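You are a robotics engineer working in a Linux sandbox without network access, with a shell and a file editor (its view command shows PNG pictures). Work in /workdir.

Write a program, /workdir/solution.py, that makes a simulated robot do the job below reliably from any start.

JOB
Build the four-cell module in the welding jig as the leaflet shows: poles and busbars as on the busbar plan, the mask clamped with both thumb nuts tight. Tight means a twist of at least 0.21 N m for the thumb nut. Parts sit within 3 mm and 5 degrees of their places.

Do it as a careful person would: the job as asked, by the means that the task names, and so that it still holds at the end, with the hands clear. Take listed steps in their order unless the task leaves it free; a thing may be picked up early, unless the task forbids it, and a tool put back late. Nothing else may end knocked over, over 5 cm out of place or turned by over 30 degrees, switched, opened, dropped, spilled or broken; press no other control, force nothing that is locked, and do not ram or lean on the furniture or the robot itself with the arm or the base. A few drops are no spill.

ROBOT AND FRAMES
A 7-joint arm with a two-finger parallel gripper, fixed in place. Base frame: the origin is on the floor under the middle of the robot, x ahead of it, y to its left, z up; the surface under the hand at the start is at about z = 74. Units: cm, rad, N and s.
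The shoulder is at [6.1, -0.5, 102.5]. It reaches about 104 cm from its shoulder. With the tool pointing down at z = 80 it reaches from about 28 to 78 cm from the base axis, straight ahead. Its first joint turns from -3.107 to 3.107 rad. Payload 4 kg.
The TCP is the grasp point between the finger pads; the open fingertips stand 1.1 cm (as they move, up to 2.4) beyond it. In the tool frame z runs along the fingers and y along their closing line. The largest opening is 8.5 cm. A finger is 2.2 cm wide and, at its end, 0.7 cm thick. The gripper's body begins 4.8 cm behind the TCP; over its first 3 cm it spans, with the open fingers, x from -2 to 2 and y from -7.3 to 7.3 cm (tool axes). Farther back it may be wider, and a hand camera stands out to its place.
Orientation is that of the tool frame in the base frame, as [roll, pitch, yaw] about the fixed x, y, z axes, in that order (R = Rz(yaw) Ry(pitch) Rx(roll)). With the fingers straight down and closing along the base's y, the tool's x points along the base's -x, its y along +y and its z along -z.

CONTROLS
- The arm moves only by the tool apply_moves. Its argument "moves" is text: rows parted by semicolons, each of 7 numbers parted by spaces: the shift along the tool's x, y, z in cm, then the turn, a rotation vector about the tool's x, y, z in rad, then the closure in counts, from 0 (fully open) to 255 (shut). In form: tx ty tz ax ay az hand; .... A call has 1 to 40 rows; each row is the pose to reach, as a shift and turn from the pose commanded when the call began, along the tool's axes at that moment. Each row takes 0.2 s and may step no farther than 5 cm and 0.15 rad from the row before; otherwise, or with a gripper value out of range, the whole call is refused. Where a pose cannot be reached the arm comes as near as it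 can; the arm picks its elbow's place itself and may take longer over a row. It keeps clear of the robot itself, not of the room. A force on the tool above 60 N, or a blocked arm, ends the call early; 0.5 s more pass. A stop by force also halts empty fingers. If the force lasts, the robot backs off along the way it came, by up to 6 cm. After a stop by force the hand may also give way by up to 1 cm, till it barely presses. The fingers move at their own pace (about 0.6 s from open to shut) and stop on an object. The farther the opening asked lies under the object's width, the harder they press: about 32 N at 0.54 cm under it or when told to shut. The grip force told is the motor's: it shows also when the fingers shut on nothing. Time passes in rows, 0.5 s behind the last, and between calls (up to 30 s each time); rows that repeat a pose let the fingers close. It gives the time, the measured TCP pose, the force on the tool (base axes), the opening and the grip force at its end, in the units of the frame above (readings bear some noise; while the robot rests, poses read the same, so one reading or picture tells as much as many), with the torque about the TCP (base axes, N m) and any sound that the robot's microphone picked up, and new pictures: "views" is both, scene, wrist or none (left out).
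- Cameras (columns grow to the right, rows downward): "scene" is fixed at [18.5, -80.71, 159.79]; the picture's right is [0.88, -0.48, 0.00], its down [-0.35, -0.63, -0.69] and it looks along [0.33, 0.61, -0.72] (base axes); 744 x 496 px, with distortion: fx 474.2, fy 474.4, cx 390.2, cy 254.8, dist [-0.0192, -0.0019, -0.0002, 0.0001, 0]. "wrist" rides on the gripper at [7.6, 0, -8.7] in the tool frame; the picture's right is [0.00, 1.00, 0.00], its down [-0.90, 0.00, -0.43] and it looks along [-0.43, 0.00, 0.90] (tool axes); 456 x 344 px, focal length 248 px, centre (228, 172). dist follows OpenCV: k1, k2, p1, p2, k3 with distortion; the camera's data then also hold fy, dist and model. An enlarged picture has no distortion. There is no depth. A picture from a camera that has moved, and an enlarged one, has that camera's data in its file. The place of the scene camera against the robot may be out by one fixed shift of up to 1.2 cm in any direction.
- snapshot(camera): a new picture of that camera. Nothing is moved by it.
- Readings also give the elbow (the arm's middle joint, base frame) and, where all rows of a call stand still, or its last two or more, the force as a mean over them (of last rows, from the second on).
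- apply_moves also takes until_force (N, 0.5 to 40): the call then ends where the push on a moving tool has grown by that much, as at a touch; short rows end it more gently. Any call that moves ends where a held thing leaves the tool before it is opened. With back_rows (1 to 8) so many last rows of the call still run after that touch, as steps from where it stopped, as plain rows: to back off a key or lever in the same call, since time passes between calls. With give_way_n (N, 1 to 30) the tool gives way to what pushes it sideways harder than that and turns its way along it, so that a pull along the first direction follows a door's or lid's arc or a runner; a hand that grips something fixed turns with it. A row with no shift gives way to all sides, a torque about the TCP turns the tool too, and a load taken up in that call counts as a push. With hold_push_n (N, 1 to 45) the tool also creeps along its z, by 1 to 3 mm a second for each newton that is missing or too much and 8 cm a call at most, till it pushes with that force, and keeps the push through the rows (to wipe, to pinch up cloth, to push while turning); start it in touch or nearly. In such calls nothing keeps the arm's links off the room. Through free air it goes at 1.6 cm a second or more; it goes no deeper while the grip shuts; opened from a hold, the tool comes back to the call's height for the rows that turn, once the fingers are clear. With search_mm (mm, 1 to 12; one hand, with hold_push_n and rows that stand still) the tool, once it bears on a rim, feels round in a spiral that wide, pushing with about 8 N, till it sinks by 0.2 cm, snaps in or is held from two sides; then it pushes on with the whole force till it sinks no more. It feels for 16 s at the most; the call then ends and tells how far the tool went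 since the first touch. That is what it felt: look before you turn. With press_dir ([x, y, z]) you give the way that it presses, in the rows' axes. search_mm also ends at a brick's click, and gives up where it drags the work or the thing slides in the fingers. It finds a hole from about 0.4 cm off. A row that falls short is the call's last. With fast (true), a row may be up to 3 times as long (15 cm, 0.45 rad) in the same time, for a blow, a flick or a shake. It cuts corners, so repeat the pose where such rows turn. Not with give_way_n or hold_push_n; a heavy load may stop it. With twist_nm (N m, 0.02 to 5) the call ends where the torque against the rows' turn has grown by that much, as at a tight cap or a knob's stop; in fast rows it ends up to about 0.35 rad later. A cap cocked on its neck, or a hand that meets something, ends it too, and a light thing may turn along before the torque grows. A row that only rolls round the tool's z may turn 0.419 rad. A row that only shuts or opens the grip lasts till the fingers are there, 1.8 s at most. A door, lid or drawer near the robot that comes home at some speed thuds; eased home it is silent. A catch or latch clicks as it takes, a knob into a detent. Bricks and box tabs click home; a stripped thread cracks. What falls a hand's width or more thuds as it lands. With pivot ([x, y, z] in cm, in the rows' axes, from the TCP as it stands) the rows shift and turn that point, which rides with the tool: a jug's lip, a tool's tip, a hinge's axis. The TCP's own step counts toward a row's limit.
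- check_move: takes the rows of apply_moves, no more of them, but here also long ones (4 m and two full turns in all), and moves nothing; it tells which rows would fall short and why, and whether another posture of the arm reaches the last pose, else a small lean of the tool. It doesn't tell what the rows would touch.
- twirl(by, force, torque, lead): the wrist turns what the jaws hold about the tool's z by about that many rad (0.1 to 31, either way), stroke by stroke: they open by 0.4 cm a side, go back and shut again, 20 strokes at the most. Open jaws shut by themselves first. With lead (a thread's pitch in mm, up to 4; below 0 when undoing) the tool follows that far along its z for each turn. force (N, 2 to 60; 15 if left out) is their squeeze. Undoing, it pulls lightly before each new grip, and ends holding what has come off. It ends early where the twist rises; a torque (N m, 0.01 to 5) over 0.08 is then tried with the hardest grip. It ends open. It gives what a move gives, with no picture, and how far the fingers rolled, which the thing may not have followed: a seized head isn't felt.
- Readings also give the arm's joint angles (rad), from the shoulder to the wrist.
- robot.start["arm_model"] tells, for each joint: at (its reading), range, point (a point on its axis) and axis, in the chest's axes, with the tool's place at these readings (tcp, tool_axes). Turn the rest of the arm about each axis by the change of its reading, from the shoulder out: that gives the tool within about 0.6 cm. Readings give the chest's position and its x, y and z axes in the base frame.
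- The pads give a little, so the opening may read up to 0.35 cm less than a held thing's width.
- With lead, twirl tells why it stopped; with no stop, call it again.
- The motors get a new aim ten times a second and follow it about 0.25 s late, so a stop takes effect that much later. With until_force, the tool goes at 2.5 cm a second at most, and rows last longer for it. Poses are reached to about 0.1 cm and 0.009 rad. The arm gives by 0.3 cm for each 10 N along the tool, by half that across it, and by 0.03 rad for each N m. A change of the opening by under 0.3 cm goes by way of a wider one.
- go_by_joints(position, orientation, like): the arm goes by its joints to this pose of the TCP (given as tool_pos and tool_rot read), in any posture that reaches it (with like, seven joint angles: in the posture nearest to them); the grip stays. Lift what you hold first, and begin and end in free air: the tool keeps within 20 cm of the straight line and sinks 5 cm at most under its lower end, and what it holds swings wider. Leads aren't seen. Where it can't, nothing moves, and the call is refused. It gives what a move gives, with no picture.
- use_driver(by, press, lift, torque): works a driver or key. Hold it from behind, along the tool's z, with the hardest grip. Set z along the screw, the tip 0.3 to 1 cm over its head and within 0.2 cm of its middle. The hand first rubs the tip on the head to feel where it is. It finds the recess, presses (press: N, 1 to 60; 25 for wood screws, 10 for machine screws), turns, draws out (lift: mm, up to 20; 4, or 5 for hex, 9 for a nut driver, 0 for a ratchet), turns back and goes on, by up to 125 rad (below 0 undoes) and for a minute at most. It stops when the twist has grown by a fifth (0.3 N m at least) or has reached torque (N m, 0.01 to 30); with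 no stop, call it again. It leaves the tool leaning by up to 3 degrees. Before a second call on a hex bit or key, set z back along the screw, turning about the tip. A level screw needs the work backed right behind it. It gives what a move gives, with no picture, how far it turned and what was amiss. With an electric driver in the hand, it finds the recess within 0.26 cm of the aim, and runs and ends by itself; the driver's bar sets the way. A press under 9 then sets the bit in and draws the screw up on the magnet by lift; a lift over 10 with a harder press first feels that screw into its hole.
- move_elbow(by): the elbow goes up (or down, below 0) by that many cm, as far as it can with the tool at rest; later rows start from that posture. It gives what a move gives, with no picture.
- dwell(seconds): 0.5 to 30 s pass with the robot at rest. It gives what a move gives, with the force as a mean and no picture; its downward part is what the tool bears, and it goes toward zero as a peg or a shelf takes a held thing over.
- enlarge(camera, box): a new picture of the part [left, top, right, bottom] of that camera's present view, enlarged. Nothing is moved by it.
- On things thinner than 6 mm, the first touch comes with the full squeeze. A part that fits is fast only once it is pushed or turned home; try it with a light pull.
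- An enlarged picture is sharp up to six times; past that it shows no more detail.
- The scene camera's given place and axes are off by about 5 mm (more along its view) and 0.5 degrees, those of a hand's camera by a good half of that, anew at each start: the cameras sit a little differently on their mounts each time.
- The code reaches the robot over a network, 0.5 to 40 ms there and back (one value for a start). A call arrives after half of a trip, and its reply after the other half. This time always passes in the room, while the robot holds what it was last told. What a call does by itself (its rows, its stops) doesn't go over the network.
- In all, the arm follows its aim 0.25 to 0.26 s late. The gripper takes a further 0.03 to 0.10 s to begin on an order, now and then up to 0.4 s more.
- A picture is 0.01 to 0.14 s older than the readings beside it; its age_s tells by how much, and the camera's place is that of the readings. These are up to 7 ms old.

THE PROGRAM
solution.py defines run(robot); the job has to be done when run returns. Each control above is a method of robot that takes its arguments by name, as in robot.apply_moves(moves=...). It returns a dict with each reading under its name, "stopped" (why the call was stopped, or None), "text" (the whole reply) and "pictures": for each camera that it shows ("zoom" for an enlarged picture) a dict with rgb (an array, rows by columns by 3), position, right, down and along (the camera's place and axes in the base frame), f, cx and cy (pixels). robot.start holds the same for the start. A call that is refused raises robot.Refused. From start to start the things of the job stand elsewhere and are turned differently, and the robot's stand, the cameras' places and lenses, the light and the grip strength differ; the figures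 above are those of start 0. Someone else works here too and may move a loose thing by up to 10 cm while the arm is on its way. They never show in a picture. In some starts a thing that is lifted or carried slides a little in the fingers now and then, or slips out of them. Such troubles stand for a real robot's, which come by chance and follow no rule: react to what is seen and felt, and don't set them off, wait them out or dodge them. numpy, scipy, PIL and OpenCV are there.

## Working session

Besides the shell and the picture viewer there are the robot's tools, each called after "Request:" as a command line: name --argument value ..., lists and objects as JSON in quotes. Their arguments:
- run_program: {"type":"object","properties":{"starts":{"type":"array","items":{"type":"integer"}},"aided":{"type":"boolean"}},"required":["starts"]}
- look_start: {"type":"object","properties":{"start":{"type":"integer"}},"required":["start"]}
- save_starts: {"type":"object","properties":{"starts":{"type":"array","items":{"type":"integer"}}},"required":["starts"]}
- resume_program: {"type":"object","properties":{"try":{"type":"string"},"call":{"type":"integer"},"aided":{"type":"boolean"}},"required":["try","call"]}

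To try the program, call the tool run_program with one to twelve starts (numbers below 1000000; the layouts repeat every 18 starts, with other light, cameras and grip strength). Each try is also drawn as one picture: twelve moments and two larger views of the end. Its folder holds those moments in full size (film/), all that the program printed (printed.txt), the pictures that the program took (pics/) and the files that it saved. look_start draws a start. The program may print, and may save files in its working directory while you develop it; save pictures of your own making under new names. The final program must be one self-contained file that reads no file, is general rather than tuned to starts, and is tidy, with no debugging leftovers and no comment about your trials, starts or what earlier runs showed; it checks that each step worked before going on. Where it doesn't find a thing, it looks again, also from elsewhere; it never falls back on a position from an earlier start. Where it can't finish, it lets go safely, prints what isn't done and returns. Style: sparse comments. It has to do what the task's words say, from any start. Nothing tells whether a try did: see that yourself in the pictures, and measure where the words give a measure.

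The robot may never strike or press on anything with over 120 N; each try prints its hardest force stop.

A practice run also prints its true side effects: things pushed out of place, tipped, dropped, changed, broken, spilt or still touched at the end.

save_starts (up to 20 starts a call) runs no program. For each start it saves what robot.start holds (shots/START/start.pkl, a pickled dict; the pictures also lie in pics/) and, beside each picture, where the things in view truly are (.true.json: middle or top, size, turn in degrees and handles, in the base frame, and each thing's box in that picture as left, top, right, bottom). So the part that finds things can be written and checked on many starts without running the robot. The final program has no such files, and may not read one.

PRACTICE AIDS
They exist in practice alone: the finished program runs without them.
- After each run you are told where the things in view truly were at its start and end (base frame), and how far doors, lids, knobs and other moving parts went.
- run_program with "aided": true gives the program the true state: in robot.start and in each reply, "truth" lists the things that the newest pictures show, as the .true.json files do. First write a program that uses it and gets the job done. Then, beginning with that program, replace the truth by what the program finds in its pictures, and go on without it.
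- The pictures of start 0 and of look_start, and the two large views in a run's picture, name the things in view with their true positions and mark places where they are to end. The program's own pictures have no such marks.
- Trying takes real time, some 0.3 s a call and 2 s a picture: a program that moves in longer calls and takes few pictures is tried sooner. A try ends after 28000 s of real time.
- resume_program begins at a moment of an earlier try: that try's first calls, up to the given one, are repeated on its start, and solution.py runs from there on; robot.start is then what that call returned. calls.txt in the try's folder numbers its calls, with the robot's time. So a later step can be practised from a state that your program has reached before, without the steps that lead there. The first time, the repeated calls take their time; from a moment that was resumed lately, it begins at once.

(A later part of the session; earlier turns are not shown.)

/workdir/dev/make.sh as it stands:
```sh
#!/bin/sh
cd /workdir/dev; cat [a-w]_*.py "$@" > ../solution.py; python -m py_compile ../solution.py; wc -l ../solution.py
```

```bash
cd /workdir/dev; cat j_job.py; cat /tmp/x_drop.py; cat f.sh
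```

```text
# ---------------------------------------------------------------- the job

# Heights above its seat at which a part enters something narrow.
GATES = {PLATE: (WALL_TOP,), SEPARATOR: (WALL_TOP,), CELL: (STACK_TOP, 9.8, WALL_TOP), COVER: (1.0, 0.4),
         LINK: (0.6,), RED_BAR: (0.6,), BLACK_BAR: (0.6,), MASK: (2.1, 0.45), NUT: (0.5,)}
NUDGES = [(0, 0), (0, 0), (0, 1), (0, -1), (1, 0), (-1, 0), (0, 2), (0, -2)]
MASK_SEAT = BOSS_TOP + 0.15
PITCH, THREAD_START = 0.125, 0.95
SNUG, TIGHT = 0.07, 0.32
PATIENCE = 16

# The module in the order of the leaflet, in the jig's frame: x to the back, y to the left.
STEPS = (
    [(PLATE, pose([0, y, 0], QUARTER)) for y in PLATE_SEATS]
    + [(SEPARATOR, pose([0, y, 0], QUARTER)) for y in SLOT_SEATS]
    + [(CELL, pose([0, y, 0], QUARTER.T if k % 2 else QUARTER)) for k, y in enumerate(CELL_SEATS)]
    + [(COVER, pose([0, 0, STACK_TOP], QUARTER))]
    + [(LINK, pose([x * POLE_ROW, y, BOSS_TOP], QUARTER)) for x, y in zip((1, -1, 1), SLOT_SEATS)]
    + [(shape, pose([-POLE_ROW, y, BOSS_TOP], QUARTER)) for shape, y in ((RED_BAR, 5.92), (BLACK_BAR, -5.92))]
    + [(MASK, pose([0, 0, MASK_SEAT], QUARTER))]
    + [(NUT, pose([0, y, MASK_SEAT + 1.9])) for y in POST_SEATS]
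)


class Builder(Handler):
    """Fits the parts one after the other."""

    mask_down = clamped = False

    def seats(self, shape, seat):
        """The poses that count as the seat."""
        seat = self.bench.jig.T @ seat
        if shape is NUT:
            return [seat @ pose(rotation=rot(angle * EZ)) for angle in np.arange(0, 2 * PI, PI / 6)]
        return [seat] if shape is CELL else [seat, seat @ HALF_TURN]

    def sits(self, body, seats):
        apart = body.middle - apply(seats[0], body.shape.middle)
        if body.shape is NUT:
            return np.linalg.norm(apart[:2]) < 0.3 and -0.4 < apart[2] < THREAD_START + 0.25 and body.T[2, 2] > 0.98
        leeway = [0.28, 0.28, 0.45 if body.shape in BUSBARS else 0.28]
        return np.linalg.norm(apart / leeway) < 1 and min(gap(body.T, seat)[1] for seat in seats) < 0.07

    def choose(self, shape, seats):
        """The part of this shape to be fitted next: one that is in the way, or else the handiest."""
        bench = self.bench
        if not any(body.shape is shape for body in bench.loose):
            self.hunt(shape)
        bodies = [body for body in bench.loose if body.shape is shape]
        bodies.sort(key=lambda body: np.linalg.norm(body.middle - self.arm.shoulder) - 50 * body.T[2, 2]
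                    - 200 * bench.in_the_way(body))
        if not bodies:
            raise Trouble("no %s is in sight" % shape.name)
        for body in bodies:
            if self.grippable(body, seats):
                return body
        if self.setbacks % 2 == (shape is not SEPARATOR) and bodies[0].score > 0.5 and self.slide_clear(bodies[0]):
            raise Trouble("the %s had to be slid clear" % shape.name)
        faint = shape in SMALL and bodies[0].score < 0.5
        if faint or not (self.setbacks and self.make_way(bodies[0], seats)) and self.setbacks % 3 == 2:
            bench.forget(bodies[0])
            raise Trouble("what seemed a %s cannot be gripped" % shape.name)
        return bodies[0]

    def make_way(self, body, seats):
        """Moves aside a part that keeps the fingers from the body, if there is one."""
        loose, needed = self.bench.loose, [body] + [self.bench.rack] * (body.shape is SEPARATOR)
        for other in [other for other in loose if other is not body and clearance(other.shape, other.T, needed, 9)[0] < 9]:
            loose.remove(other)
            hinders = self.grippable(body, seats)
            loose.append(other)
            if hinders and self.grippable(other, []):
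                self.set_down(self.take(other, [])[0])
                return True
        return False

    def fetch(self, shape, seats):
        """Ends with such a part in the grip that it is fitted in; returns its seat."""
        body = self.choose(shape, seats)
        for _ in range(5):
            goal, final = self.take(body, seats)
            if final:
                return goal
            self.set_down(goal)
            body = self.bench.loose[-1]
        raise Trouble("the %s could not be set upright" % shape.name, body.middle)

    def height(self, seat):
        return (self.arm.measured() @ self.held.T)[2, 3] - seat[2, 3]

    def line_up(self, goal):
        """Brings the held part to a pose close by, checking in pictures."""
        corners = np.array([self.held.shape.low, self.held.shape.high * [1, 1, 0]])
        T = goal @ inv(self.held.T)
        for _ in range(2):
            self.go([T], 0.8)
            view = self.measure_hold()
            if np.abs(apply(view.tool @ self.held.T, corners) - apply(goal, corners))[:, :2].max() < 0.09:
                break
            T = goal @ inv(self.held.T) @ blend(np.eye(4), inv(view.tool) @ self.arm.aim, 0.4)
        else:
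            self.go([T], 0.8)

    def gates(self, seat):
        in_rack = self.held.shape is SEPARATOR and np.linalg.norm((seat - self.bench.jig.T)[:3, 3]) > 10
        return (RIB_TOP,) if in_rack else GATES[self.held.shape]

    def hover(self, seat):
        """Carries the part to just above its seat."""
        held = self.held
        self.travel(shifted(seat, (self.gates(seat)[0] + 3.5) * EZ) @ inv(held.T), low=True)
        self.measure_hold(True)
        T = seat @ inv(held.T)
        if not self.arm.allows(T) or self.room(T[None], held.width)[0] < -0.35 or lean(T) > 0.1 and held.shape is NUT:
            raise Trouble("the %s sits askew in the fingers" % held.shape.name)

    def lower(self, seat, firmness):
        """Lowers the part, slowly where it is narrow, till something bears it."""
        for gate in self.gates(seat) + (0,):
            for level, speed, force in ((gate + 0.35, 0.5, 9), (gate - 0.45, 0.12, 5)):
                drop = self.height(seat) - level
                if drop > 0.2 and not self.go([shifted(self.arm.aim, -drop * EZ)], speed, until_force=force * firmness):
                    return

    def give_way(self):
        """Moves with a push from the side, if there is one."""
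        push = self.arm.rest() * [1, 1, 0]
        if np.linalg.norm(push) < 1.2:
            return False
        give = 0.015 + 0.0003 * np.sum(self.held.T[:3, 3] ** 2)
        self.go([shifted(self.arm.aim, 0.3 * EZ + unit(push) * min(give * np.linalg.norm(push), 0.2))], 0.3)
        return True

    def insert(self, seat):
        shape, gates = self.held.shape, self.gates(seat)
        level, stops = gates[0] + 0.4, []
        for attempt, nudge in enumerate(NUDGES):
            self.line_up(shifted(seat, np.r_[0.12 * np.array(nudge), level]))
            for _ in range(4):
                self.lower(seat, 1 + 0.15 * attempt)
                if self.height(seat) > 0.15:
                    self.measure_hold()
                level = self.height(seat) + 0.5
                if level < 0.7:
                    return
                if not self.give_way():
                    # Twice at one height past the last narrow place is the seat: the part has slid in the fingers.
                    stops.append(self.arm.aim[2, 3])
                    past = level < min(gates[-1], 2.9) or shape in BUSBARS and level < 0.85
                    if past and np.ptp(stops[-2:]) < 0.15 < len(stops) - 1:
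                        return
                    break
            self.go([shifted(self.arm.aim, (level - self.height(seat)) * EZ)], 0.5)
        self.go([shifted(self.arm.aim, (gates[0] + 1 - level) * EZ)], 0.6)
        raise Trouble("the %s does not go in" % shape.name, seat[:3, 3])

    def put_aside(self):
        """A separator, which would fall over on the table, goes back into the slot that it came from."""
        slot, self.held.source = self.held.source, None
        if self.held.shape is not SEPARATOR or slot is None or slot[2, 2] < 0.99:
            return super().put_aside()
        self.hover(slot)
        self.insert(slot)
        self.bench.loose.append(self.let_go())
        self.bench.loose[-1].T = slot

    def feel_stud(self, seat):
        """Makes sure that the stud is in the held nut, which then cannot be moved sideways."""
        arm = self.arm
        for _ in range(2):
            T = shifted(arm.aim, 0.08 * EZ)
            free = self.go([T, shifted(T, 0.4 * T[:3, 1])], 0.08, until_force=3.5)
            self.go([T], 0.2)
            if not free:
                self.held.T = self.held.anchor = inv(T) @ seat
                return
            if arm.send([T] * 3, hold_push_n=6, search_mm=6):
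                break
        self.go([shifted(arm.aim, 1.5 * EZ)], 0.4)
        raise Trouble("the thumb nut does not find its stud")

    def best_fit(self, body, views, favour):
        """The body as the views show it, at its seat or near it; a pose that counts as seated is favoured so much."""
        scene = self.bench.scene(body)
        tries = [Body(body.shape, T) for T in [body.seat] + [shifted(body.T, rise * EZ) for rise in (0, 0.35, 0.7)]]
        fit(tries[:1], views, scene, (0.25, 0.15, 0.1), np.array([0.1, 0.1, 0.02, 0.01, 0.01, 0.02]))
        for other in tries[1:]:
            fit([other], views, scene, (0.4, 0.2, 0.1), np.array([0.3, 0.3, 0.3, 0.1, 0.1, 0.1]))
        return max(tries, key=lambda other: other.score + favour * self.sits(other, [body.seat]))

    def inspect(self, body):
        """Checks from two sides that the body sits in its seat, and that others of its kind are still in theirs."""
        bench, arm, shape = self.bench, self.arm, body.shape
        top = apply(body.seat, (shape.high[2] - 1) * EZ)
        arm.rest()
        near = np.linalg.norm(arm.aim[:3, 3] - top) < 9 and lean(arm.aim) < 1
        views = [self.picture(top, min(shape.radius, 9) + 0.6)] if near else []
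        middle, spin = np.r_[bench.jig.T[:2, 3], top[2]], np.clip(arm.present_spin(), -2.2, 2.2)
        stations = [(spin - np.copysign(2.2, spin), (0, 0)), (spin, (0, 0))][:2 - len(views)]
        views += self.look_round((middle + top) / 2, 23, stations, [(middle, 9.5)])
        seen = self.best_fit(body, views, 0.1)
        if seen.score < max(0.52 - 0.06 * self.setbacks, 0.3):
            raise Trouble("the %s is not seen in its seat" % shape.name, top)
        if not self.sits(seen, [body.seat]):
            body.T = seen.T
            raise Trouble("the %s is not down in its seat" % shape.name, top if self.setbacks else None)
        if shape is CELL and redness(seen.T @ HALF_TURN, views) > redness(seen.T, views) + 0.15:
            body.T = seen.T @ HALF_TURN
            raise Trouble("the cell's poles are the wrong way round")
        kin = [other for other in bench.mounted if other.shape is shape or {other.shape, shape} <= set(BUSBARS)]
        bench.mount(body)
        for other in kin:
            seen = self.best_fit(other, views, 0.15)
            if seen.evidence > 10 and (seen.score < 0.35 or not self.sits(seen, [other.seat])):
                bench.mounted.remove(other)
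                bench.loose.append(other)
                raise Trouble("a fitted %s has left its seat" % other.shape.name, other.middle)

    def reach_for(self, nut):
        """Puts the open fingers round a nut that is on its stud."""
        arm = self.arm
        position = nut.middle - NUT.middle + fitting_grips(NUT)[0].T[:3, 3]
        T = pose(position, axes(-EZ, arm.aim[:3, 1]))
        if gap(arm.aim, T)[0] < 0.25 and arm.width > 3.5:
            return
        arm.set_opening(4.4)
        if np.linalg.norm((arm.aim[:3, 3] - position)[:2]) > 0.6:
            self.go([backed(arm.aim, 3)], 0.8)
            T = arm.with_spin(position, -EZ, 0)
            self.travel(backed(T, 3))
        if not self.go([T], 0.5, until_force=8) and gap(arm.aim, T)[0] > 0.4:
            self.go([backed(arm.aim, 3)], 1.0)
            raise Trouble("the fingers met something beside the thumb nut", nut.middle)

    def nut_gap(self, nut, seat):
        """Measures how far the nut between the open fingers stands above the mask."""
        self.arm.rest()
        view = self.picture(nut.middle, 2.8)
        tries = [Body(NUT, pose([*seat[:2, 3], nut.middle[2] - NUT.middle[2] - drop])) for drop in (0, 0.3, 0.6, -0.3)]
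        for body in tries:
            fit([body], [view], self.bench.scene(nut), (0.3, 0.15, 0.1), np.array([0.03, 0.03, 0.5, 0.02, 0.02, 1e-3]))
        best = max(tries, key=lambda body: body.score)
        if best.score < 0.45 or not self.sits(best, [seat]):
            self.go([backed(self.arm.aim, 4)], 0.8)
            raise Trouble("the thumb nut is not seen on its stud", nut.middle)
        nut.T, nut.score = pose([*seat[:2, 3], best.T[2, 3]]), best.score
        return nut.T[2, 3] - seat[2, 3]

    def run_down(self, nut, seat):
        """Screws the nut down till it is just short of the mask, which one nut alone would tip."""
        height = start = self.nut_gap(nut, seat)
        for count in range(7):
            if height < 0.34:
                return
            if count >= 2 and height > start - 0.15:
                break
            self.reach_for(nut)
            turn, snug = self.arm.twirl(min((height - 0.22) / PITCH * 2 * PI, 15.7), SNUG, PITCH)
            nut.T[2, 3] -= turn / (2 * PI) * PITCH / 2
            height = self.nut_gap(nut, seat)
            if snug and height < 0.5:
                return
            if snug:
                self.arm.twirl(-3, TIGHT, PITCH)
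        self.go([backed(self.arm.aim, 4)], 0.8)
        nut.caught = height < THREAD_START - 0.25
        raise Trouble("the thumb nut does not run down its stud", nut.middle)

    def tighten(self, torque):
        """Turns the nut between the fingers till the torque is met, a little less where they slip; returns how far."""
        total = 0
        for share in (1, 0.92, 0.85, 0.8):
            turn, met = self.arm.twirl(15.7, share * torque, PITCH)
            total += turn
            if met:
                return total
        self.go([backed(self.arm.aim, 4)], 0.8)
        raise Trouble("a thumb nut does not get tight")

    def clamp(self):
        """Brings the mask down level, then tightens the nuts by turns, as each one eases the other."""
        nuts = self.bench.mounted[-2:]
        if not self.mask_down:
            self.reach_for(nuts[1])
            self.tighten(SNUG)
            self.arm.twirl(-4, TIGHT, PITCH)
            self.mask_down = True
        turns = []
        for nut in nuts * 3:
            nut.T[2, 3] = nut.seat[2, 3] + 0.1 * (len(turns) < 2)
            self.reach_for(nut)
            turns.append(self.tighten(TIGHT))
            if len(turns) > 2 and max(turns[-2:]) < 1.5:
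                break
        self.clamped = True
        self.go([backed(self.arm.aim, 3)], 0.8)

    def pending(self):
        """The numbers of the steps that are still to be done."""
        return sorted(set(range(len(STEPS))) - {body.step for body in self.bench.mounted})

    def do_step(self, step):
        bench, (shape, seat) = self.bench, STEPS[step]
        seats = self.seats(shape, seat)
        there = [body for body in bench.loose if body.shape is shape and self.sits(body, seats)]
        if there and getattr(there[0], "caught", True):
            body = there[0]
            seat = min(seats, key=lambda seat: gap(seat, body.T)[1])
            if shape is NUT:
                self.reach_for(body)
        else:
            seat = self.fetch(shape, seats)
            self.hover(seat)
            goal = shifted(seat, THREAD_START * EZ * (shape is NUT))
            self.insert(goal)
            if shape is NUT:
                self.feel_stud(goal)
            body = self.let_go(0 if shape is NUT else 4)
            bench.loose.append(body)
        body.step, body.seat = step, seat
        if shape is NUT:
            self.run_down(body, seat)
            bench.mount(body)
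        else:
            self.inspect(body)

    def recover(self, trouble):
        if self.held is not None:
            self.put_aside()
        if trouble.place is not None:
            self.look_again(trouble.place)
            if self.bench.lacking(STOCK) and self.setbacks == 1:
                self.search_table()

    def build(self):
        surveyed, trouble = False, None
        while not self.clamped and self.setbacks < PATIENCE:
            try:
                if trouble is not None:
                    self.recover(trouble)
                if not surveyed:
                    self.take_stock()
                    surveyed = True
                elif self.pending():
                    self.do_step(self.pending()[0])
                else:
                    self.clamp()
                self.setbacks, self.leads, trouble = 0, None, None
            except Trouble as setback:
                print("Setback: %s." % setback)
                self.setbacks, trouble = self.setbacks + 1, setback

    def withdraw(self):
        """Puts down whatever is held and takes the hand clear."""
        for _ in range(3):
            try:
                if self.held is not None:
                    self.put_aside()
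                up = self.way_up(self.arm.aim, self.arm.width) or [self.arm.aim]
                self.go(up + [backed(up[-1], 5)] * self.arm.reaches(backed(up[-1], 5)))
                return
            except Trouble as setback:
                print("Setback: %s." % setback)


def run(robot):
    builder = Builder(robot)
    builder.build()
    builder.withdraw()
    if builder.clamped:
        print("The module is built and both thumb nuts are tight.")
    else:
        left = collections.Counter(STEPS[step][0].name for step in builder.pending())
        print("Not done:", ", ".join(["fitting %d x %s" % (count, name) for name, count in left.items()]
                                     + ["tightening the thumb nuts"]))

# practice only: lets go of a part on its way to the jig, to rehearse the recovery
_D = dict(count=0, armed=False, rng=None)
_hov = Builder.hover
def _h(m, seat):
    if m.held.shape is SEPARATOR and m.gates(seat)[0] > 3:
        if _D["rng"] is None:
            _D["rng"] = np.random.default_rng(int(abs(View.fix[0, 3]) * 1e6)); _D["first"] = _D["rng"].integers(1, 4)
        _D["count"] += 1
        _D["armed"] = _D["count"] in (_D["first"], 4, 5)
    try: return _hov(m, seat)
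    finally: _D["armed"] = False
Builder.hover = _h
_snd = Arm.send
def _s(a, poses, grips=None, **o):
    if _D["armed"] and len(poses) > 6:
        _D["armed"] = False
        far = [np.linalg.norm((P - poses[-1])[:2, 3]) for P in poses]
        k = min(int(np.argmax(np.array(far) < _D["rng"].uniform(2, 22))), len(poses) - 3)
        k = max(k - 1, 1)
        LOG("FORCED DROP", poses[k][:3, 3])
        _snd(a, poses[:k + 3], [a.grip] * k + [closure(min(a.width + 1.5, 8.5))] * 3)
        return _snd(a, [a.aim] * 3, [255] * 3)
    return _snd(a, poses, grips, **o)
Arm.send = _s
del STEPS[5:]
PATIENCE = 7
def _c(m): m.clamped = True
Builder.clamp = _c
#!/bin/bash
grep -E "FORCED|TROUBLE|plan final False|plan slide|slide_clear|side way None|take sep|hold_push|seek separator.*\['|left at|$2" ../runs/${1/_/_start}/trace.txt | sed -n '/FORCED/,$p' | sed 's/  */ /g; s/\[ /[/g; s/ \]/]/g; s/.press_dir.: [^]]*]//; s/plan final False/plan/' | uniq -f2 | cut -c1-${W:-175} | head -${3:-50}
```

```bash
cd /workdir/dev; ./make.sh x_dev.py /tmp/x_drop.py
```

```text
2867 ../solution.py
```

Request:
run_program --starts '[144,145,149,150,151,139,143,136]'

```text
start 144: the program ran to its end; ended at 1092 s after 737 calls; force stops 0; side effects: weld separator on the floor; picture: runs/034_start144/film.png
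truly, at the start (base frame, cm): flat cell middle [41.8, 20.8, 80.0], turned 146.0 degrees; flat cell middle [69.7, 3.5, 80.0], turned -121.0 degrees; flat cell middle [56.7, 43.2, 80.0], turned -114.0 degrees; flat cell middle [47.0, -6.4, 80.0], turned 125.0 degrees; end plate middle [76.7, 25.6, 80.0], turned -41.0 degrees; end plate middle [78.7, 14.0, 80.0], turned 51.0 degrees; separator middle [64.5, 22.7, 79.7], turned -90.0 degrees; separator middle [64.5, 18.9, 79.7], turned -90.0 degrees; separator middle [64.5, 15.1, 79.7], turned -90.0 degrees; insulating cover middle [59.5, -36.5, 76.0], turned -90.0 degrees; link busbar middle [53.5, -29.0, 76.4], turned -90.0 degrees; link busbar middle [53.6, -36.3, 76.4], turned -99.0 degrees; link busbar middle [53.5, -44.0, 76.4], turned -90.0 degrees; red end busbar middle [48.5, -29.0, 76.4], turned -90.0 degrees; black end busbar middle [48.5, -36.5, 76.4], turned -90.0 degrees; welding mask middle [72.6, -14.2, 74.9], turned -84.0 degrees
truly, at the end (base frame, cm): flat cell middle [41.8, 20.8, 80.0], turned 146.0 degrees; flat cell middle [69.7, 3.5, 80.0], turned -121.0 degrees; flat cell middle [56.7, 43.2, 80.0], turned -114.0 degrees; flat cell middle [47.0, -6.4, 80.0], turned 125.0 degrees; end plate middle [61.0, -13.2, 81.2], turned -90.0 degrees; end plate middle [61.0, 1.2, 81.2], turned -90.0 degrees; separator middle [61.0, -5.9, 80.1], turned -90.0 degrees; separator middle [61.0, -2.9, 80.1], turned -90.0 degrees; separator middle [35.6, -29.5, 0.1], turned -142.0 degrees; insulating cover middle [59.5, -36.5, 76.0], turned -90.0 degrees; link busbar middle [53.5, -29.0, 76.4], turned -90.0 degrees; link busbar middle [53.6, -36.3, 76.4], turned -99.0 degrees; link busbar middle [53.5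, -44.0, 76.4], turned -90.0 degrees; red end busbar middle [48.5, -29.0, 76.4], turned -90.0 degrees; black end busbar middle [48.5, -36.5, 76.4], turned -90.0 degrees; welding mask middle [72.6, -14.2, 74.9], turned -84.0 degrees
Setback: the separator slipped out of the fingers.
Setback: the separator had to be slid clear.
Setback: the separator cannot be gripped where it is.
Setback: the separator slipped out of the fingers.
Setback: the separator cannot be gripped where it is.
Setback: no separator is in sight.
Setback: no separator is in sight.
Setback: no separator is in sight.
Not done: fitting 1 x separator, tightening the thumb nuts

start 145: the program ran to its end; ended at 930 s after 547 calls; force stops 0; side effects: none; picture: runs/034_start145/film.png
truly, at the start (base frame, cm): flat cell middle [44.3, -6.1, 80.0], turned -13.0 degrees; flat cell middle [40.7, 24.3, 80.0], turned 162.0 degrees; flat cell middle [75.4, -3.4, 80.0], turned 39.0 degrees; flat cell middle [56.2, 8.9, 80.8], turned -17.0 degrees; end plate middle [62.3, 37.3, 80.0], turned -137.0 degrees; end plate middle [78.7, 14.8, 80.0], turned -5.0 degrees; separator middle [64.5, 17.7, 79.7], turned -90.0 degrees; separator middle [64.5, 13.9, 79.7], turned -90.0 degrees; separator middle [64.5, 10.1, 79.7], turned -90.0 degrees; insulating cover middle [59.5, -41.5, 76.0], turned -90.0 degrees; link busbar middle [51.7, -33.9, 75.8], turned -90.0 degrees; link busbar middle [53.5, -41.5, 76.4], turned -90.0 degrees; link busbar middle [53.5, -49.0, 76.4], turned -90.0 degrees; red end busbar middle [48.5, -34.0, 76.4], turned -90.0 degrees; black end busbar middle [48.5, -41.5, 76.4], turned -90.0 degrees; welding mask middle [72.3, -40.9, 75.6], turned 72.0 degrees
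truly, at the end (base frame, cm): flat cell middle [46.5, -17.5, 80.0], turned -23.0 degrees; flat cell middle [40.7, 24.3, 80.0], turned 162.0 degrees; flat cell middle [75.4, -3.4, 80.0], turned 39.0 degrees; flat cell middle [56.2, 8.9, 80.8], turned -17.0 degrees; end plate middle [61.0, -18.2, 81.2], turned -90.0 degrees; end plate middle [61.0, -3.8, 81.2], turned -90.0 degrees; separator middle [61.0, -11.0, 80.1], turned -90.0 degrees; separator middle [61.0, -7.9, 80.1], turned -90.0 degrees; separator middle [61.0, -14.1, 80.1], turned 90.0 degrees; insulating cover middle [59.5, -41.5, 76.0], turned -90.0 degrees; link busbar middle [51.7, -33.9, 75.8], turned -90.0 degrees; link busbar middle [53.5, -41.5, 76.4], turned -90.0 degrees; link busbar middle [53.5, -49.0, 76.4], turned -90.0 degrees; red end busbar middle [48.5, -34.0, 76.4], turned -90.0 degrees; black end busbar middle [48.5, -41.5, 76.4], turned -90.0 degrees; welding mask middle [72.3, -40.9, 75.6], turned 72.0 degrees
Setback: the end plate slipped out of the fingers.
Setback: the separator slipped out of the fingers.
Setback: the separator had to be slid clear.
Setback: a call was refused (row 1 steps farther than a row can; nothing moved).
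Setback: the separator slipped out of the fingers.
Setback: the separator is no longer where it was.
Setback: a call was refused (row 1 steps farther than a row can; nothing moved).
Setback: the separator slipped out of the fingers.
The module is built and both thumb nuts are tight.

start 149: the program ran to its end; ended at 849 s after 471 calls; force stops 0; side effects: none; picture: runs/034_start149/film.png
truly, at the start (base frame, cm): flat cell middle [39.8, 37.6, 75.3], turned 79.0 degrees; flat cell middle [68.6, 8.0, 80.0], turned -61.0 degrees; flat cell middle [40.5, 2.8, 80.0], turned 149.0 degrees; flat cell middle [43.2, -13.2, 80.0], turned 106.0 degrees; end plate middle [75.9, 24.0, 80.0], turned -48.0 degrees; end plate middle [58.7, 37.8, 80.0], turned 169.0 degrees; separator middle [59.5, 17.7, 79.7], turned -90.0 degrees; separator middle [59.5, 13.9, 79.7], turned -90.0 degrees; separator middle [59.5, 10.1, 79.7], turned -90.0 degrees; insulating cover middle [54.5, -41.5, 76.0], turned -90.0 degrees; link busbar middle [48.5, -34.0, 76.4], turned -90.0 degrees; link busbar middle [48.5, -41.5, 76.4], turned -90.0 degrees; link busbar middle [48.5, -49.0, 76.4], turned -90.0 degrees; red end busbar middle [43.5, -34.0, 76.4], turned -90.0 degrees; black end busbar middle [43.5, -41.5, 76.4], turned -90.0 degrees; welding mask middle [67.3, -44.3, 75.5], turned -93.0 degrees
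truly, at the end (base frame, cm): flat cell middle [39.8, 37.6, 75.3], turned 79.0 degrees; flat cell middle [68.6, 8.0, 80.0], turned -61.0 degrees; flat cell middle [40.5, 2.8, 80.0], turned 149.0 degrees; flat cell middle [43.2, -13.2, 80.0], turned 106.0 degrees; end plate middle [56.0, -18.3, 81.2], turned -90.0 degrees; end plate middle [56.0, -3.8, 81.2], turned 90.0 degrees; separator middle [56.0, -14.1, 80.1], turned -90.0 degrees; separator middle [56.0, -11.0, 80.1], turned -90.0 degrees; separator middle [56.1, -7.9, 80.1], turned -90.0 degrees; insulating cover middle [54.5, -41.5, 76.0], turned -90.0 degrees; link busbar middle [48.5, -34.0, 76.4], turned -90.0 degrees; link busbar middle [48.5, -41.5, 76.4], turned -90.0 degrees; link busbar middle [48.5, -49.0, 76.4], turned -90.0 degrees; red end busbar middle [43.5, -34.0, 76.4], turned -90.0 degrees; black end busbar middle [43.5, -41.5, 76.4], turned -90.0 degrees; welding mask middle [67.3, -44.3, 75.5], turned -93.0 degrees
Setback: the separator slipped out of the fingers.
Setback: the separator slipped out of the fingers.
Setback: the separator had to be slid clear.
Setback: the separator slipped out of the fingers.
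The module is built and both thumb nuts are tight.

start 150: the program ran to its end; ended at 758 s after 423 calls; force stops 0; side effects: none; picture: runs/034_start150/film.png
truly, at the start (base frame, cm): flat cell middle [37.7, 32.5, 80.0], turned 84.0 degrees; flat cell middle [37.1, 27.3, 80.0], turned -78.0 degrees; flat cell middle [50.6, 42.0, 75.3], turned 56.0 degrees; flat cell middle [43.0, -4.5, 80.0], turned 0.0 degrees; end plate middle [61.8, 43.8, 75.2], turned -8.0 degrees; end plate middle [70.3, 31.2, 80.0], turned -146.0 degrees; separator middle [59.5, 22.7, 79.7], turned -90.0 degrees; separator middle [59.5, 18.9, 79.7], turned -90.0 degrees; separator middle [59.5, 15.1, 79.7], turned -90.0 degrees; insulating cover middle [54.5, -36.5, 76.0], turned -90.0 degrees; link busbar middle [46.0, -28.6, 75.7], turned -99.0 degrees; link busbar middle [48.5, -36.5, 76.4], turned -90.0 degrees; link busbar middle [48.8, -43.6, 76.4], turned -90.0 degrees; red end busbar middle [43.5, -29.0, 76.4], turned -90.0 degrees; black end busbar middle [41.9, -34.9, 75.4], turned -94.0 degrees; welding mask middle [69.5, -13.8, 74.9], turned 100.0 degrees
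truly, at the end (base frame, cm): flat cell middle [37.7, 32.5, 80.0], turned 84.0 degrees; flat cell middle [37.1, 27.3, 80.0], turned -78.0 degrees; flat cell middle [50.6, 42.0, 75.3], turned 56.0 degrees; flat cell middle [43.0, -4.5, 80.0], turned 0.0 degrees; end plate middle [56.0, -13.2, 81.2], turned -90.0 degrees; end plate middle [56.0, 1.2, 81.2], turned 90.0 degrees; separator middle [56.0, -5.9, 80.1], turned -90.0 degrees; separator middle [56.0, -2.9, 80.1], turned -90.0 degrees; separator middle [68.6, 4.3, 74.1], turned -80.0 degrees; insulating cover middle [54.5, -36.5, 76.0], turned -90.0 degrees; link busbar middle [46.0, -28.6, 75.7], turned -99.0 degrees; link busbar middle [48.5, -36.5, 76.4], turned -90.0 degrees; link busbar middle [48.8, -43.6, 76.4], turned -90.0 degrees; red end busbar middle [43.5, -29.0, 76.4], turned -90.0 degrees; black end busbar middle [41.9, -34.9, 75.4], turned -94.0 degrees; welding mask middle [69.4, -13.9, 74.9], turned 99.0 degrees
Setback: the separator slipped out of the fingers.
Setback: the separator cannot be gripped where it is.
Setback: the separator cannot be gripped where it is.
Setback: the separator had to be slid clear.
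Setback: a call was refused (row 1 steps farther than a row can; nothing moved).
Setback: the separator slipped out of the fingers.
Setback: the separator slipped out of the fingers.
Setback: the separator had to be slid clear.
Not done: fitting 1 x separator, tightening the thumb nuts

start 151: the program ran to its end; ended at 647 s after 378 calls; force stops 0; side effects: none; picture: runs/034_start151/film.png
truly, at the start (base frame, cm): flat cell middle [37.9, 21.8, 80.0], turned -175.0 degrees; flat cell middle [45.1, -2.6, 80.0], turned 177.0 degrees; flat cell middle [39.8, -3.3, 80.0], turned 176.0 degrees; flat cell middle [38.0, 41.4, 80.0], turned 39.0 degrees; end plate middle [72.0, 9.2, 80.0], turned -48.0 degrees; end plate middle [62.2, 44.7, 80.0], turned -126.0 degrees; separator middle [59.5, 22.7, 79.7], turned -90.0 degrees; separator middle [59.5, 18.9, 79.7], turned -90.0 degrees; separator middle [59.5, 15.1, 79.7], turned -90.0 degrees; insulating cover middle [54.5, -36.5, 76.0], turned -90.0 degrees; link busbar middle [48.5, -29.0, 76.4], turned -90.0 degrees; link busbar middle [48.5, -36.5, 76.4], turned -90.0 degrees; link busbar middle [48.5, -44.0, 76.4], turned -90.0 degrees; red end busbar middle [43.5, -29.0, 76.4], turned -90.0 degrees; black end busbar middle [43.5, -36.5, 76.4], turned -90.0 degrees; welding mask middle [63.8, -29.4, 75.7], turned 102.0 degrees
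truly, at the end (base frame, cm): flat cell middle [37.9, 21.8, 80.0], turned -175.0 degrees; flat cell middle [45.1, -2.6, 80.0], turned 177.0 degrees; flat cell middle [39.8, -3.3, 80.0], turned 176.0 degrees; flat cell middle [38.0, 41.4, 80.0], turned 39.0 degrees; end plate middle [56.0, 1.2, 81.2], turned -90.0 degrees; end plate middle [56.0, -13.2, 81.2], turned -90.0 degrees; separator middle [56.0, -5.9, 80.1], turned -90.0 degrees; separator middle [53.5, 21.9, 74.9], turned 90.0 degrees; separator middle [56.0, -2.8, 80.1], turned -90.0 degrees; insulating cover middle [54.5, -36.5, 76.0], turned -90.0 degrees; link busbar middle [48.5, -29.0, 76.4], turned -90.0 degrees; link busbar middle [48.5, -36.5, 76.4], turned -90.0 degrees; link busbar middle [48.5, -44.0, 76.4], turned -90.0 degrees; red end busbar middle [43.5, -29.0, 76.4], turned -90.0 degrees; black end busbar middle [43.5, -36.5, 76.4], turned -90.0 degrees; welding mask middle [63.8, -29.4, 75.7], turned 102.0 degrees
Setback: the separator slipped out of the fingers.
Setback: the separator had to be slid clear.
Setback: the separator slipped out of the fingers.
Setback: the separator had to be slid clear.
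Setback: a call was refused (row 1 steps farther than a row can; nothing moved).
Setback: the separator slipped out of the fingers.
Setback: what seemed a separator cannot be gripped.
Setback: the separator cannot be gripped where it is.
Not done: fitting 1 x separator, tightening the thumb nuts

start 139: the program ran to its end; ended at 853 s after 455 calls; force stops 0; side effects: none; picture: runs/034_start139/film.png
truly, at the start (base frame, cm): flat cell middle [40.9, -17.9, 80.0], turned 15.0 degrees; flat cell middle [70.7, -5.3, 80.0], turned -177.0 degrees; flat cell middle [60.5, 32.9, 80.0], turned -104.0 degrees; flat cell middle [35.1, 3.0, 75.3], turned -64.0 degrees; end plate middle [71.1, 5.8, 80.0], turned 94.0 degrees; end plate middle [53.4, 13.3, 80.8], turned 180.0 degrees; separator middle [59.5, 12.7, 79.7], turned -90.0 degrees; separator middle [59.5, 8.9, 79.7], turned -90.0 degrees; separator middle [59.5, 5.1, 79.7], turned -90.0 degrees; insulating cover middle [55.6, -47.1, 76.0], turned -83.0 degrees; link busbar middle [48.4, -38.9, 76.4], turned -82.0 degrees; link busbar middle [48.5, -46.5, 76.4], turned -90.0 degrees; link busbar middle [48.5, -54.0, 76.4], turned -90.0 degrees; red end busbar middle [43.5, -39.0, 76.4], turned -90.0 degrees; black end busbar middle [43.5, -46.5, 76.4], turned -90.0 degrees; welding mask middle [34.6, -40.7, 74.9], turned -94.0 degrees
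truly, at the end (base frame, cm): flat cell middle [40.9, -17.9, 80.0], turned 15.0 degrees; flat cell middle [70.7, -5.3, 80.0], turned -177.0 degrees; flat cell middle [60.5, 32.9, 80.0], turned -104.0 degrees; flat cell middle [35.1, 3.0, 75.3], turned -64.0 degrees; end plate middle [56.0, -23.2, 81.2], turned 90.0 degrees; end plate middle [56.0, -8.7, 81.2], turned 90.0 degrees; separator middle [56.0, -16.0, 80.1], turned -90.0 degrees; separator middle [56.0, -19.1, 80.1], turned -90.0 degrees; separator middle [56.0, -12.8, 80.1], turned -90.0 degrees; insulating cover middle [55.6, -47.1, 76.0], turned -83.0 degrees; link busbar middle [48.4, -38.9, 76.4], turned -82.0 degrees; link busbar middle [48.5, -46.5, 76.4], turned -90.0 degrees; link busbar middle [48.5, -54.0, 76.4], turned -90.0 degrees; red end busbar middle [43.5, -39.0, 76.4], turned -90.0 degrees; black end busbar middle [43.5, -46.5, 76.4], turned -90.0 degrees; welding mask middle [34.6, -40.7, 74.9], turned -94.0 degrees
Setback: the separator slipped out of the fingers.
Setback: the separator slipped out of the fingers.
Setback: the separator slipped out of the fingers.
Setback: the separator had to be slid clear.
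The module is built and both thumb nuts are tight.

start 143: the program ran to its end; ended at 650 s after 410 calls; force stops 0; side effects: none; picture: runs/034_start143/film.png
truly, at the start (base frame, cm): flat cell middle [60.9, -15.2, 80.0], turned -126.0 degrees; flat cell middle [62.1, 27.3, 80.0], turned -152.0 degrees; flat cell middle [31.4, -13.2, 80.0], turned 123.0 degrees; flat cell middle [59.6, 6.8, 80.0], turned -64.0 degrees; end plate middle [62.3, 16.9, 80.0], turned 5.0 degrees; end plate middle [25.4, 9.6, 80.0], turned 59.0 degrees; separator middle [49.5, 12.7, 79.7], turned -90.0 degrees; separator middle [49.5, 8.9, 79.7], turned -90.0 degrees; separator middle [49.5, 5.1, 79.7], turned -90.0 degrees; insulating cover middle [44.5, -46.5, 76.0], turned -90.0 degrees; link busbar middle [38.4, -38.6, 76.4], turned -96.0 degrees; link busbar middle [38.5, -46.5, 76.4], turned -90.0 degrees; link busbar middle [38.5, -54.0, 76.4], turned -90.0 degrees; red end busbar middle [32.1, -39.2, 75.9], turned -90.0 degrees; black end busbar middle [33.5, -46.5, 76.4], turned -90.0 degrees; welding mask middle [57.4, -40.8, 75.6], turned -66.0 degrees
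truly, at the end (base frame, cm): flat cell middle [60.9, -15.2, 80.0], turned -126.0 degrees; flat cell middle [62.1, 27.3, 80.0], turned -152.0 degrees; flat cell middle [31.4, -13.2, 80.0], turned 123.0 degrees; flat cell middle [59.6, 6.9, 80.0], turned -64.0 degrees; end plate middle [46.0, -23.2, 81.2], turned 90.0 degrees; end plate middle [46.0, -8.7, 81.2], turned -90.0 degrees; separator middle [46.0, -16.0, 80.1], turned -90.0 degrees; separator middle [57.2, -23.6, 74.1], turned -4.0 degrees; separator middle [46.0, -12.9, 80.1], turned -90.0 degrees; insulating cover middle [44.5, -46.5, 76.0], turned -90.0 degrees; link busbar middle [38.4, -38.6, 76.4], turned -96.0 degrees; link busbar middle [38.5, -46.5, 76.4], turned -90.0 degrees; link busbar middle [38.5, -54.0, 76.4], turned -90.0 degrees; red end busbar middle [32.1, -39.2, 75.9], turned -90.0 degrees; black end busbar middle [33.5, -46.5, 76.4], turned -90.0 degrees; welding mask middle [57.4, -40.8, 75.6], turned -66.0 degrees
Setback: the separator slipped out of the fingers.
Setback: the separator cannot be gripped where it is.
Setback: the separator cannot be gripped where it is.
Setback: what seemed a separator cannot be gripped.
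Setback: the separator slipped out of the fingers.
Setback: the separator had to be slid clear.
Setback: what seemed a separator cannot be gripped.
Setback: the separator had to be slid clear.
Not done: fitting 1 x separator, tightening the thumb nuts

start 136: the program ran to its end; ended at 724 s after 431 calls; force stops 0; side effects: none; picture: runs/034_start136/film.png
truly, at the start (base frame, cm): flat cell middle [73.3, 4.4, 80.0], turned 105.0 degrees; flat cell middle [51.0, 6.3, 76.1], turned 4.0 degrees; flat cell middle [74.0, -3.4, 80.0], turned -58.0 degrees; flat cell middle [47.6, -7.7, 80.0], turned 126.0 degrees; end plate middle [76.6, 15.7, 80.0], turned -52.0 degrees; end plate middle [41.2, 0.6, 80.0], turned 3.0 degrees; separator middle [64.5, 22.7, 79.7], turned -90.0 degrees; separator middle [64.5, 18.9, 79.7], turned -90.0 degrees; separator middle [64.5, 15.1, 79.7], turned -90.0 degrees; insulating cover middle [59.5, -36.5, 76.0], turned -90.0 degrees; link busbar middle [51.1, -29.5, 75.7], turned -91.0 degrees; link busbar middle [53.7, -36.4, 76.4], turned -94.0 degrees; link busbar middle [53.5, -44.0, 76.4], turned -90.0 degrees; red end busbar middle [48.5, -29.0, 76.4], turned -90.0 degrees; black end busbar middle [46.2, -35.7, 75.7], turned -96.0 degrees; welding mask middle [73.1, -35.6, 75.5], turned 113.0 degrees
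truly, at the end (base frame, cm): flat cell middle [73.3, 4.4, 80.0], turned 105.0 degrees; flat cell middle [51.0, 6.3, 76.1], turned 4.0 degrees; flat cell middle [74.0, -3.4, 80.0], turned -58.0 degrees; flat cell middle [47.6, -7.7, 80.0], turned 126.0 degrees; end plate middle [61.1, -13.2, 81.2], turned -90.0 degrees; end plate middle [61.0, 1.3, 81.2], turned -90.0 degrees; separator middle [61.0, -5.9, 80.1], turned -90.0 degrees; separator middle [52.9, -12.2, 75.0], turned 0.0 degrees; separator middle [61.0, -2.9, 80.1], turned -90.0 degrees; insulating cover middle [59.5, -36.5, 76.0], turned -90.0 degrees; link busbar middle [51.1, -29.5, 75.7], turned -91.0 degrees; link busbar middle [53.7, -36.4, 76.4], turned -94.0 degrees; link busbar middle [53.5, -44.0, 76.4], turned -90.0 degrees; red end busbar middle [48.5, -29.0, 76.4], turned -90.0 degrees; black end busbar middle [46.2, -35.7, 75.7], turned -96.0 degrees; welding mask middle [73.1, -35.6, 75.5], turned 113.0 degrees
Setback: the separator slipped out of the fingers.
Setback: the separator cannot be gripped where it is.
Setback: the separator slipped out of the fingers.
Setback: the separator had to be slid clear.
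Setback: a call was refused (row 1 steps farther than a row can; nothing moved).
Setback: the separator slipped out of the fingers.
Setback: what seemed a separator cannot be gripped.
Setback: the separator cannot be gripped where it is.
Not done: fitting 1 x separator, tightening the thumb nuts
```

```bash
cd /workdir/dev; grep -n -B8 -A6 "refused" ../runs/034_start145/trace.txt | cut -c1-220 | head -60
```

```text
206- 551.0 #334   plan final True open 2.5/0.3 run 3.4 lean 0.81/0.00 spin 0.64 merit 1.88 to [ 60.99 -14.06  75.15] r[-0.  0. 90.]
207- 560.1 #340   confirm separator True [64.39 23.68 74.73] r[ 35.9 -35.7  85. ] 0.84
208- 560.1 #340   plan final True open 2.5/0.3 run 3.4 lean 0.80/0.00 spin 0.63 merit 1.90 to [ 60.99 -14.06  75.15] r[-0.  0. 90.]
209- 565.2 #344   confirm separator True [64.42 23.72 74.77] r[ 36.1 -36.   84.9] 0.82
210- 570.6 #347  hover 
211- 570.6 #347   side way 41
212- 570.6 #347   FORCED DROP [ 51.99 -10.55  93.15]
213- 574.1 #348   apply_moves {} [64.04 16.21 93.21] F [ 0.9 -0.5  0.3] w 0.01 joints allow a turn about the tool's z of: [2.967, -3.84] | stopped in row 14: the held thing left the tool; the commanded pose is now the me
214: 575.2 #350   TROUBLE hover a call was refused (row 1 steps farther than a row can; nothing moved)
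215- 575.2 #350  recover 
216- 575.2 #350   put_aside
217- 575.2 #350    set_down 
218- 584.2 #351     TROUBLE set_down the separator slipped out of the fingers
219- 584.2 #351  recover 
220- 584.2 #351   look_again 
--
267- 744.3 #442   plan final True open 2.5/0.3 run 3.4 lean 0.81/0.00 spin 0.64 merit 1.73 to [ 60.99 -14.06  75.15] r[-0.  0. 90.]
268- 753.1 #448   confirm separator True [64.49 23.68 74.73] r[ 35.9 -35.7  85.1] 0.84
269- 753.1 #448   plan final True open 2.5/0.3 run 3.4 lean 0.80/0.00 spin 0.63 merit 1.75 to [ 60.99 -14.06  75.15] r[-0.  0. 90.]
270- 758.3 #452   confirm separator True [64.52 23.72 74.78] r[ 36.1 -36.   85. ] 0.81
271- 763.5 #455  hover 
272- 763.5 #455   side way 40
273- 763.5 #455   FORCED DROP [52.38 -0.28 93.15]
274- 770.3 #456   apply_moves {} [51.87 -3.02 93.14] F [-0.2  0.8  0.2] w 1.66 joints allow a turn about the tool's z of: [4.189, -4.014] | heard: thud
275: 771.7 #458   TROUBLE hover a call was refused (row 1 steps farther than a row can; nothing moved)
276- 771.7 #458  recover 
277- 771.7 #458   put_aside
278- 771.7 #458    set_down 
279- 780.6 #459     TROUBLE set_down the separator slipped out of the fingers
280- 780.6 #459  recover 
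281- 780.6 #459   look_again 
```

```bash
cd /workdir/dev; cat x_dev.py
```

```text
# ================= development tracing (not part of the final program)
import time as _time, pickle as _pickle, traceback as _tb
np.set_printoptions(suppress=True, precision=2, linewidth=200)
_log = open("trace.txt", "w")
_st = dict(n=0, pic=0, depth=0, t=0.0)
def LOG(*a):
    print("%6.1f #%d" % (_st["t"], _st["n"]), " " * _st["depth"], *a, file=_log, flush=True)
def _p(T):
    return "%s r%s" % (T[:3, 3], np.round(np.degrees(rotvec(T[:3, :3])), 1))
_init = Arm.__init__
def _ai(s, robot):
    _st["start"] = dict(arm_model=robot.start["arm_model"], f=robot.start["pictures"]["wrist"]["f"]); _init(s, robot)
Arm.__init__ = _ai
_send = Arm.send
def _as(s, poses, grips=None, **o):
    r = _send(s, poses, grips, **o)
    if not r and not s.reply["stopped"]:
        LOG("SHORT", len(poses), _p(poses[-1]), "got", _p(s.measured()), s.reply["joint angles"], " | ".join(l for l in s.reply["text"].split("\n") if not l.startswith(("t:", "tool_", "ft_", "moment", "width", "grasp_f", "joint an", "chest"))))
    return r
Arm.send = _as
class _Robot:
    def __init__(s, r): s.r, s.start, s.Refused = r, r.start, r.Refused
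    def __getattr__(s, name):
        def call(**k):
            _st["n"] += 1
            r = getattr(s.r, name)(**k)
            _st["t"] = r.get("t", _st["t"])
            if name in ("snapshot", "enlarge"):
                _st["pic"] += 1
            else:
                opts = {a: b for a, b in k.items() if a != "moves"}
                if r.get("stopped") or "heard" in r["text"] or "reach" in r["text"] or name not in ("apply_moves", "dwell") or (opts and name != "dwell" and np.linalg.norm(r.get("ft_force", 0)) > 7):
                    txt = r["text"] if name not in ("apply_moves", "dwell") or (r.get("stopped") and not opts) or "reach" in r["text"] or "heard" in r["text"] else (r["stopped"] or "")[:90]
                    txt = " | ".join(l for l in txt.split("\n") if not l.startswith(("t:", "tool_", "ft_", "moment", "width", "grasp_f", "joint an", "elbow", "chest")))
                    LOG(name, opts, np.array(r.get("tool_pos", 0)), "F", np.array(r.get("ft_force", 0)), "w", r.get("width"), txt)
            return r
        return call
_views = []
def _wrap(cls, name, after=None, quiet=False):
    old = getattr(cls, name)
    def new(self, *a, **k):
        if not quiet: LOG(name, *[x.shape.name + _p(x.T) if isinstance(x, Body) else x.name if isinstance(x, Shape) else "" for x in a])
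        _st["depth"] += not quiet
        t = _time.process_time()
        try:
            r = old(self, *a, **k)
        except Trouble as e:
            if not getattr(e, "seen", 0): LOG("TROUBLE", name, e); e.seen = 1
            raise
        finally:
            _st["depth"] -= not quiet
        if after: after(self, r, *a)
        if quiet and _time.process_time() - t > 4: LOG(name, "cpu %.0f" % (_time.process_time() - t))
        return r
    setattr(cls, name, new)
def _b(b): return (b.shape.name, b.T.copy(), b.held, b.score, getattr(b, "width", 0))
def _state(m):
    B = m.bench
    return dict(fix=View.fix, gain=View.gain, border=B.border, fixtures=[_b(b) for b in B.fixtures], loose=[_b(b) for b in B.loose],
                mounted=[_b(b) for b in B.mounted], held=m.held and _b(m.held), aim=m.arm.aim, grip=m.arm.grip)
def _keep(m, v, *a):
    c = v.reported
    _views.append(dict(n=_st["n"], pic=dict(rgb=cv2.imencode(".jpg", v.rgb, [cv2.IMWRITE_JPEG_QUALITY, 97, cv2.IMWRITE_JPEG_SAMPLING_FACTOR, cv2.IMWRITE_JPEG_SAMPLING_FACTOR_444])[1].tobytes(), f=v.f, cx=v.centre[0] + .5, cy=v.centre[1] + .5, position=c[:3, 3], along=c[:3, 2], down=c[:3, 1]), width=v.opening, state=_state(m)))
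_states = {}
def _mark(m, *a): _states[_st["n"]] = _state(m)
_wrap(Mover, "picture", _keep, True)
def _stock(m, r):
    LOG("fix", _p(View.fix), "ground", m.bench.ground)
    for b in m.bench.scene(): LOG("  ", b.shape.name, _p(b.T), "%.2f" % b.score)
_wrap(Mover, "take_stock", _stock)
_wrap(Bench, "find_parts", None, True)
_seek = seek
def seek(shape, count, views, places, *a):
    t = _time.process_time(); r = _seek(shape, count, views, places, *a)
    if _st["n"] > 50 or len(r) < count: LOG("seek", shape.name, count, len(places), "tumbled" * bool(a[3:4] and a[3]), [_p(b.T) + " %.2f" % b.score for b in r], "cpu %.0f" % (_time.process_time() - t))
    return r
_wrap(Planner, "plan", lambda m, r, body, *a: LOG("plan final", r[2], "open %.1f/%.1f run %.1f lean %.2f/%.2f spin %.2f merit %.2f" % (r[0].opening, r[0].grip.width, r[0].run, lean(body.T @ r[0].grip.T), lean(r[1] @ r[0].grip.T), m.arm.spin(body.T @ r[0].grip.T), r[0].merit), "to", _p(r[1])), True)
_wrap(Bench, "confirm", lambda m, r, body, *a: LOG("confirm", body.shape.name, r, _p(body.T), "%.2f" % body.score), True)
def _hold(m, v, *a):
    P = inv(m.bench.jig.T) @ v.tool @ m.held.T
    LOG("hold", m.held.T[:3, 3], "pitch %.1f" % np.degrees(np.arctan2(m.held.T[0, 2], -m.held.T[2, 2])), "%.2f" % m.held.score, "jig", P[:3, 3], "up", np.degrees(P[:2, 2]), "yaw %.1f" % np.degrees(np.arctan2(P[1, 0], P[0, 0])), "w", m.arm.width, "F", m.arm.force)
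_wrap(Handler, "measure_hold", _hold, True)
_wrap(Mover, "side_way", lambda m, r, T: LOG("side way", r and len(r)), True)
_wrap(Planner, "plan_slide", lambda m, r, b: LOG("plan slide", r and (_p(inv(b.T) @ r[0]), "lean %.2f" % lean(r[0]), r[1])), True)
for _n in ("slide_clear", "take", "set_down", "put_aside", "lay_over"): _wrap(Handler, _n, _mark)
for _n in ("look_again", "search_table"): _wrap(Mover, _n, _mark)
_wrap(Handler, "let_go", lambda m, b, *a: LOG("left at", _p(inv(m.bench.jig.T) @ b.T)), True)
_wrap(Builder, "nut_gap", lambda m, r, nut, seat: LOG("nut gap %.2f score %.2f" % (r, nut.score), "tool", (inv(seat) @ m.arm.measured())[:3, 3]), True)
_wrap(Builder, "give_way", lambda m, r: LOG("give way", r), True)
for _n in ("feel_stud", "hover", "insert", "run_down", "clamp", "reach_for"): _wrap(Builder, _n, _mark)
_wrap(Builder, "lower", lambda m, r, seat, *a: LOG("lowered to %.2f" % m.height(seat)), True)
_wrap(Builder, "best_fit", lambda m, b, body, views, favour: LOG("inspect" if favour < 0.13 else "recheck", b.shape.name, _p(inv(body.seat) @ b.T), "%.2f ev %.0f views %d" % (b.score, b.evidence, len(views))), True)
_wrap(Builder, "inspect", None, True)
_wrap(Mover, "crossing", lambda m, r, up, down, bows, wanted: wanted > 2 and LOG("low route %.1f" % r[1], len(up), len(down), "top %.0f" % max(P[2, 3] for P in r[0])), True)
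_wrap(Builder, "recover", None)
_wrap(Builder, "make_way", None)
_unt = Mover.untwist
def _u(m):
    LOG("UNTWIST", m.arm.reply["joint angles"]); _unt(m); LOG("untwisted", m.arm.reply["joint angles"])
Mover.untwist = _u
_mount = Builder.do_step
def _f(m, *a):
    _mark(m); LOG("STEP", a[0], STEPS[a[0]][0].name, m.arm.reply["joint angles"])
    try: return _mount(m, *a)
    except Trouble as e:
        if not getattr(e, "seen", 0): LOG("TROUBLE mount", e); e.seen = 1
        raise
Builder.do_step = _f
_run = run
def run(robot):
    t = _time.time()
    try:
        _run(_Robot(robot))
    except Exception:
        LOG(_tb.format_exc()); print(_tb.format_exc()[-300:])
    finally:
        LOG("END real %.0f cpu %.0f" % (_time.time() - t, _time.process_time()))
        _pickle.dump(dict(views=_views, states=_states, start=_st.get("start")), open("trace.pkl", "wb"))
```

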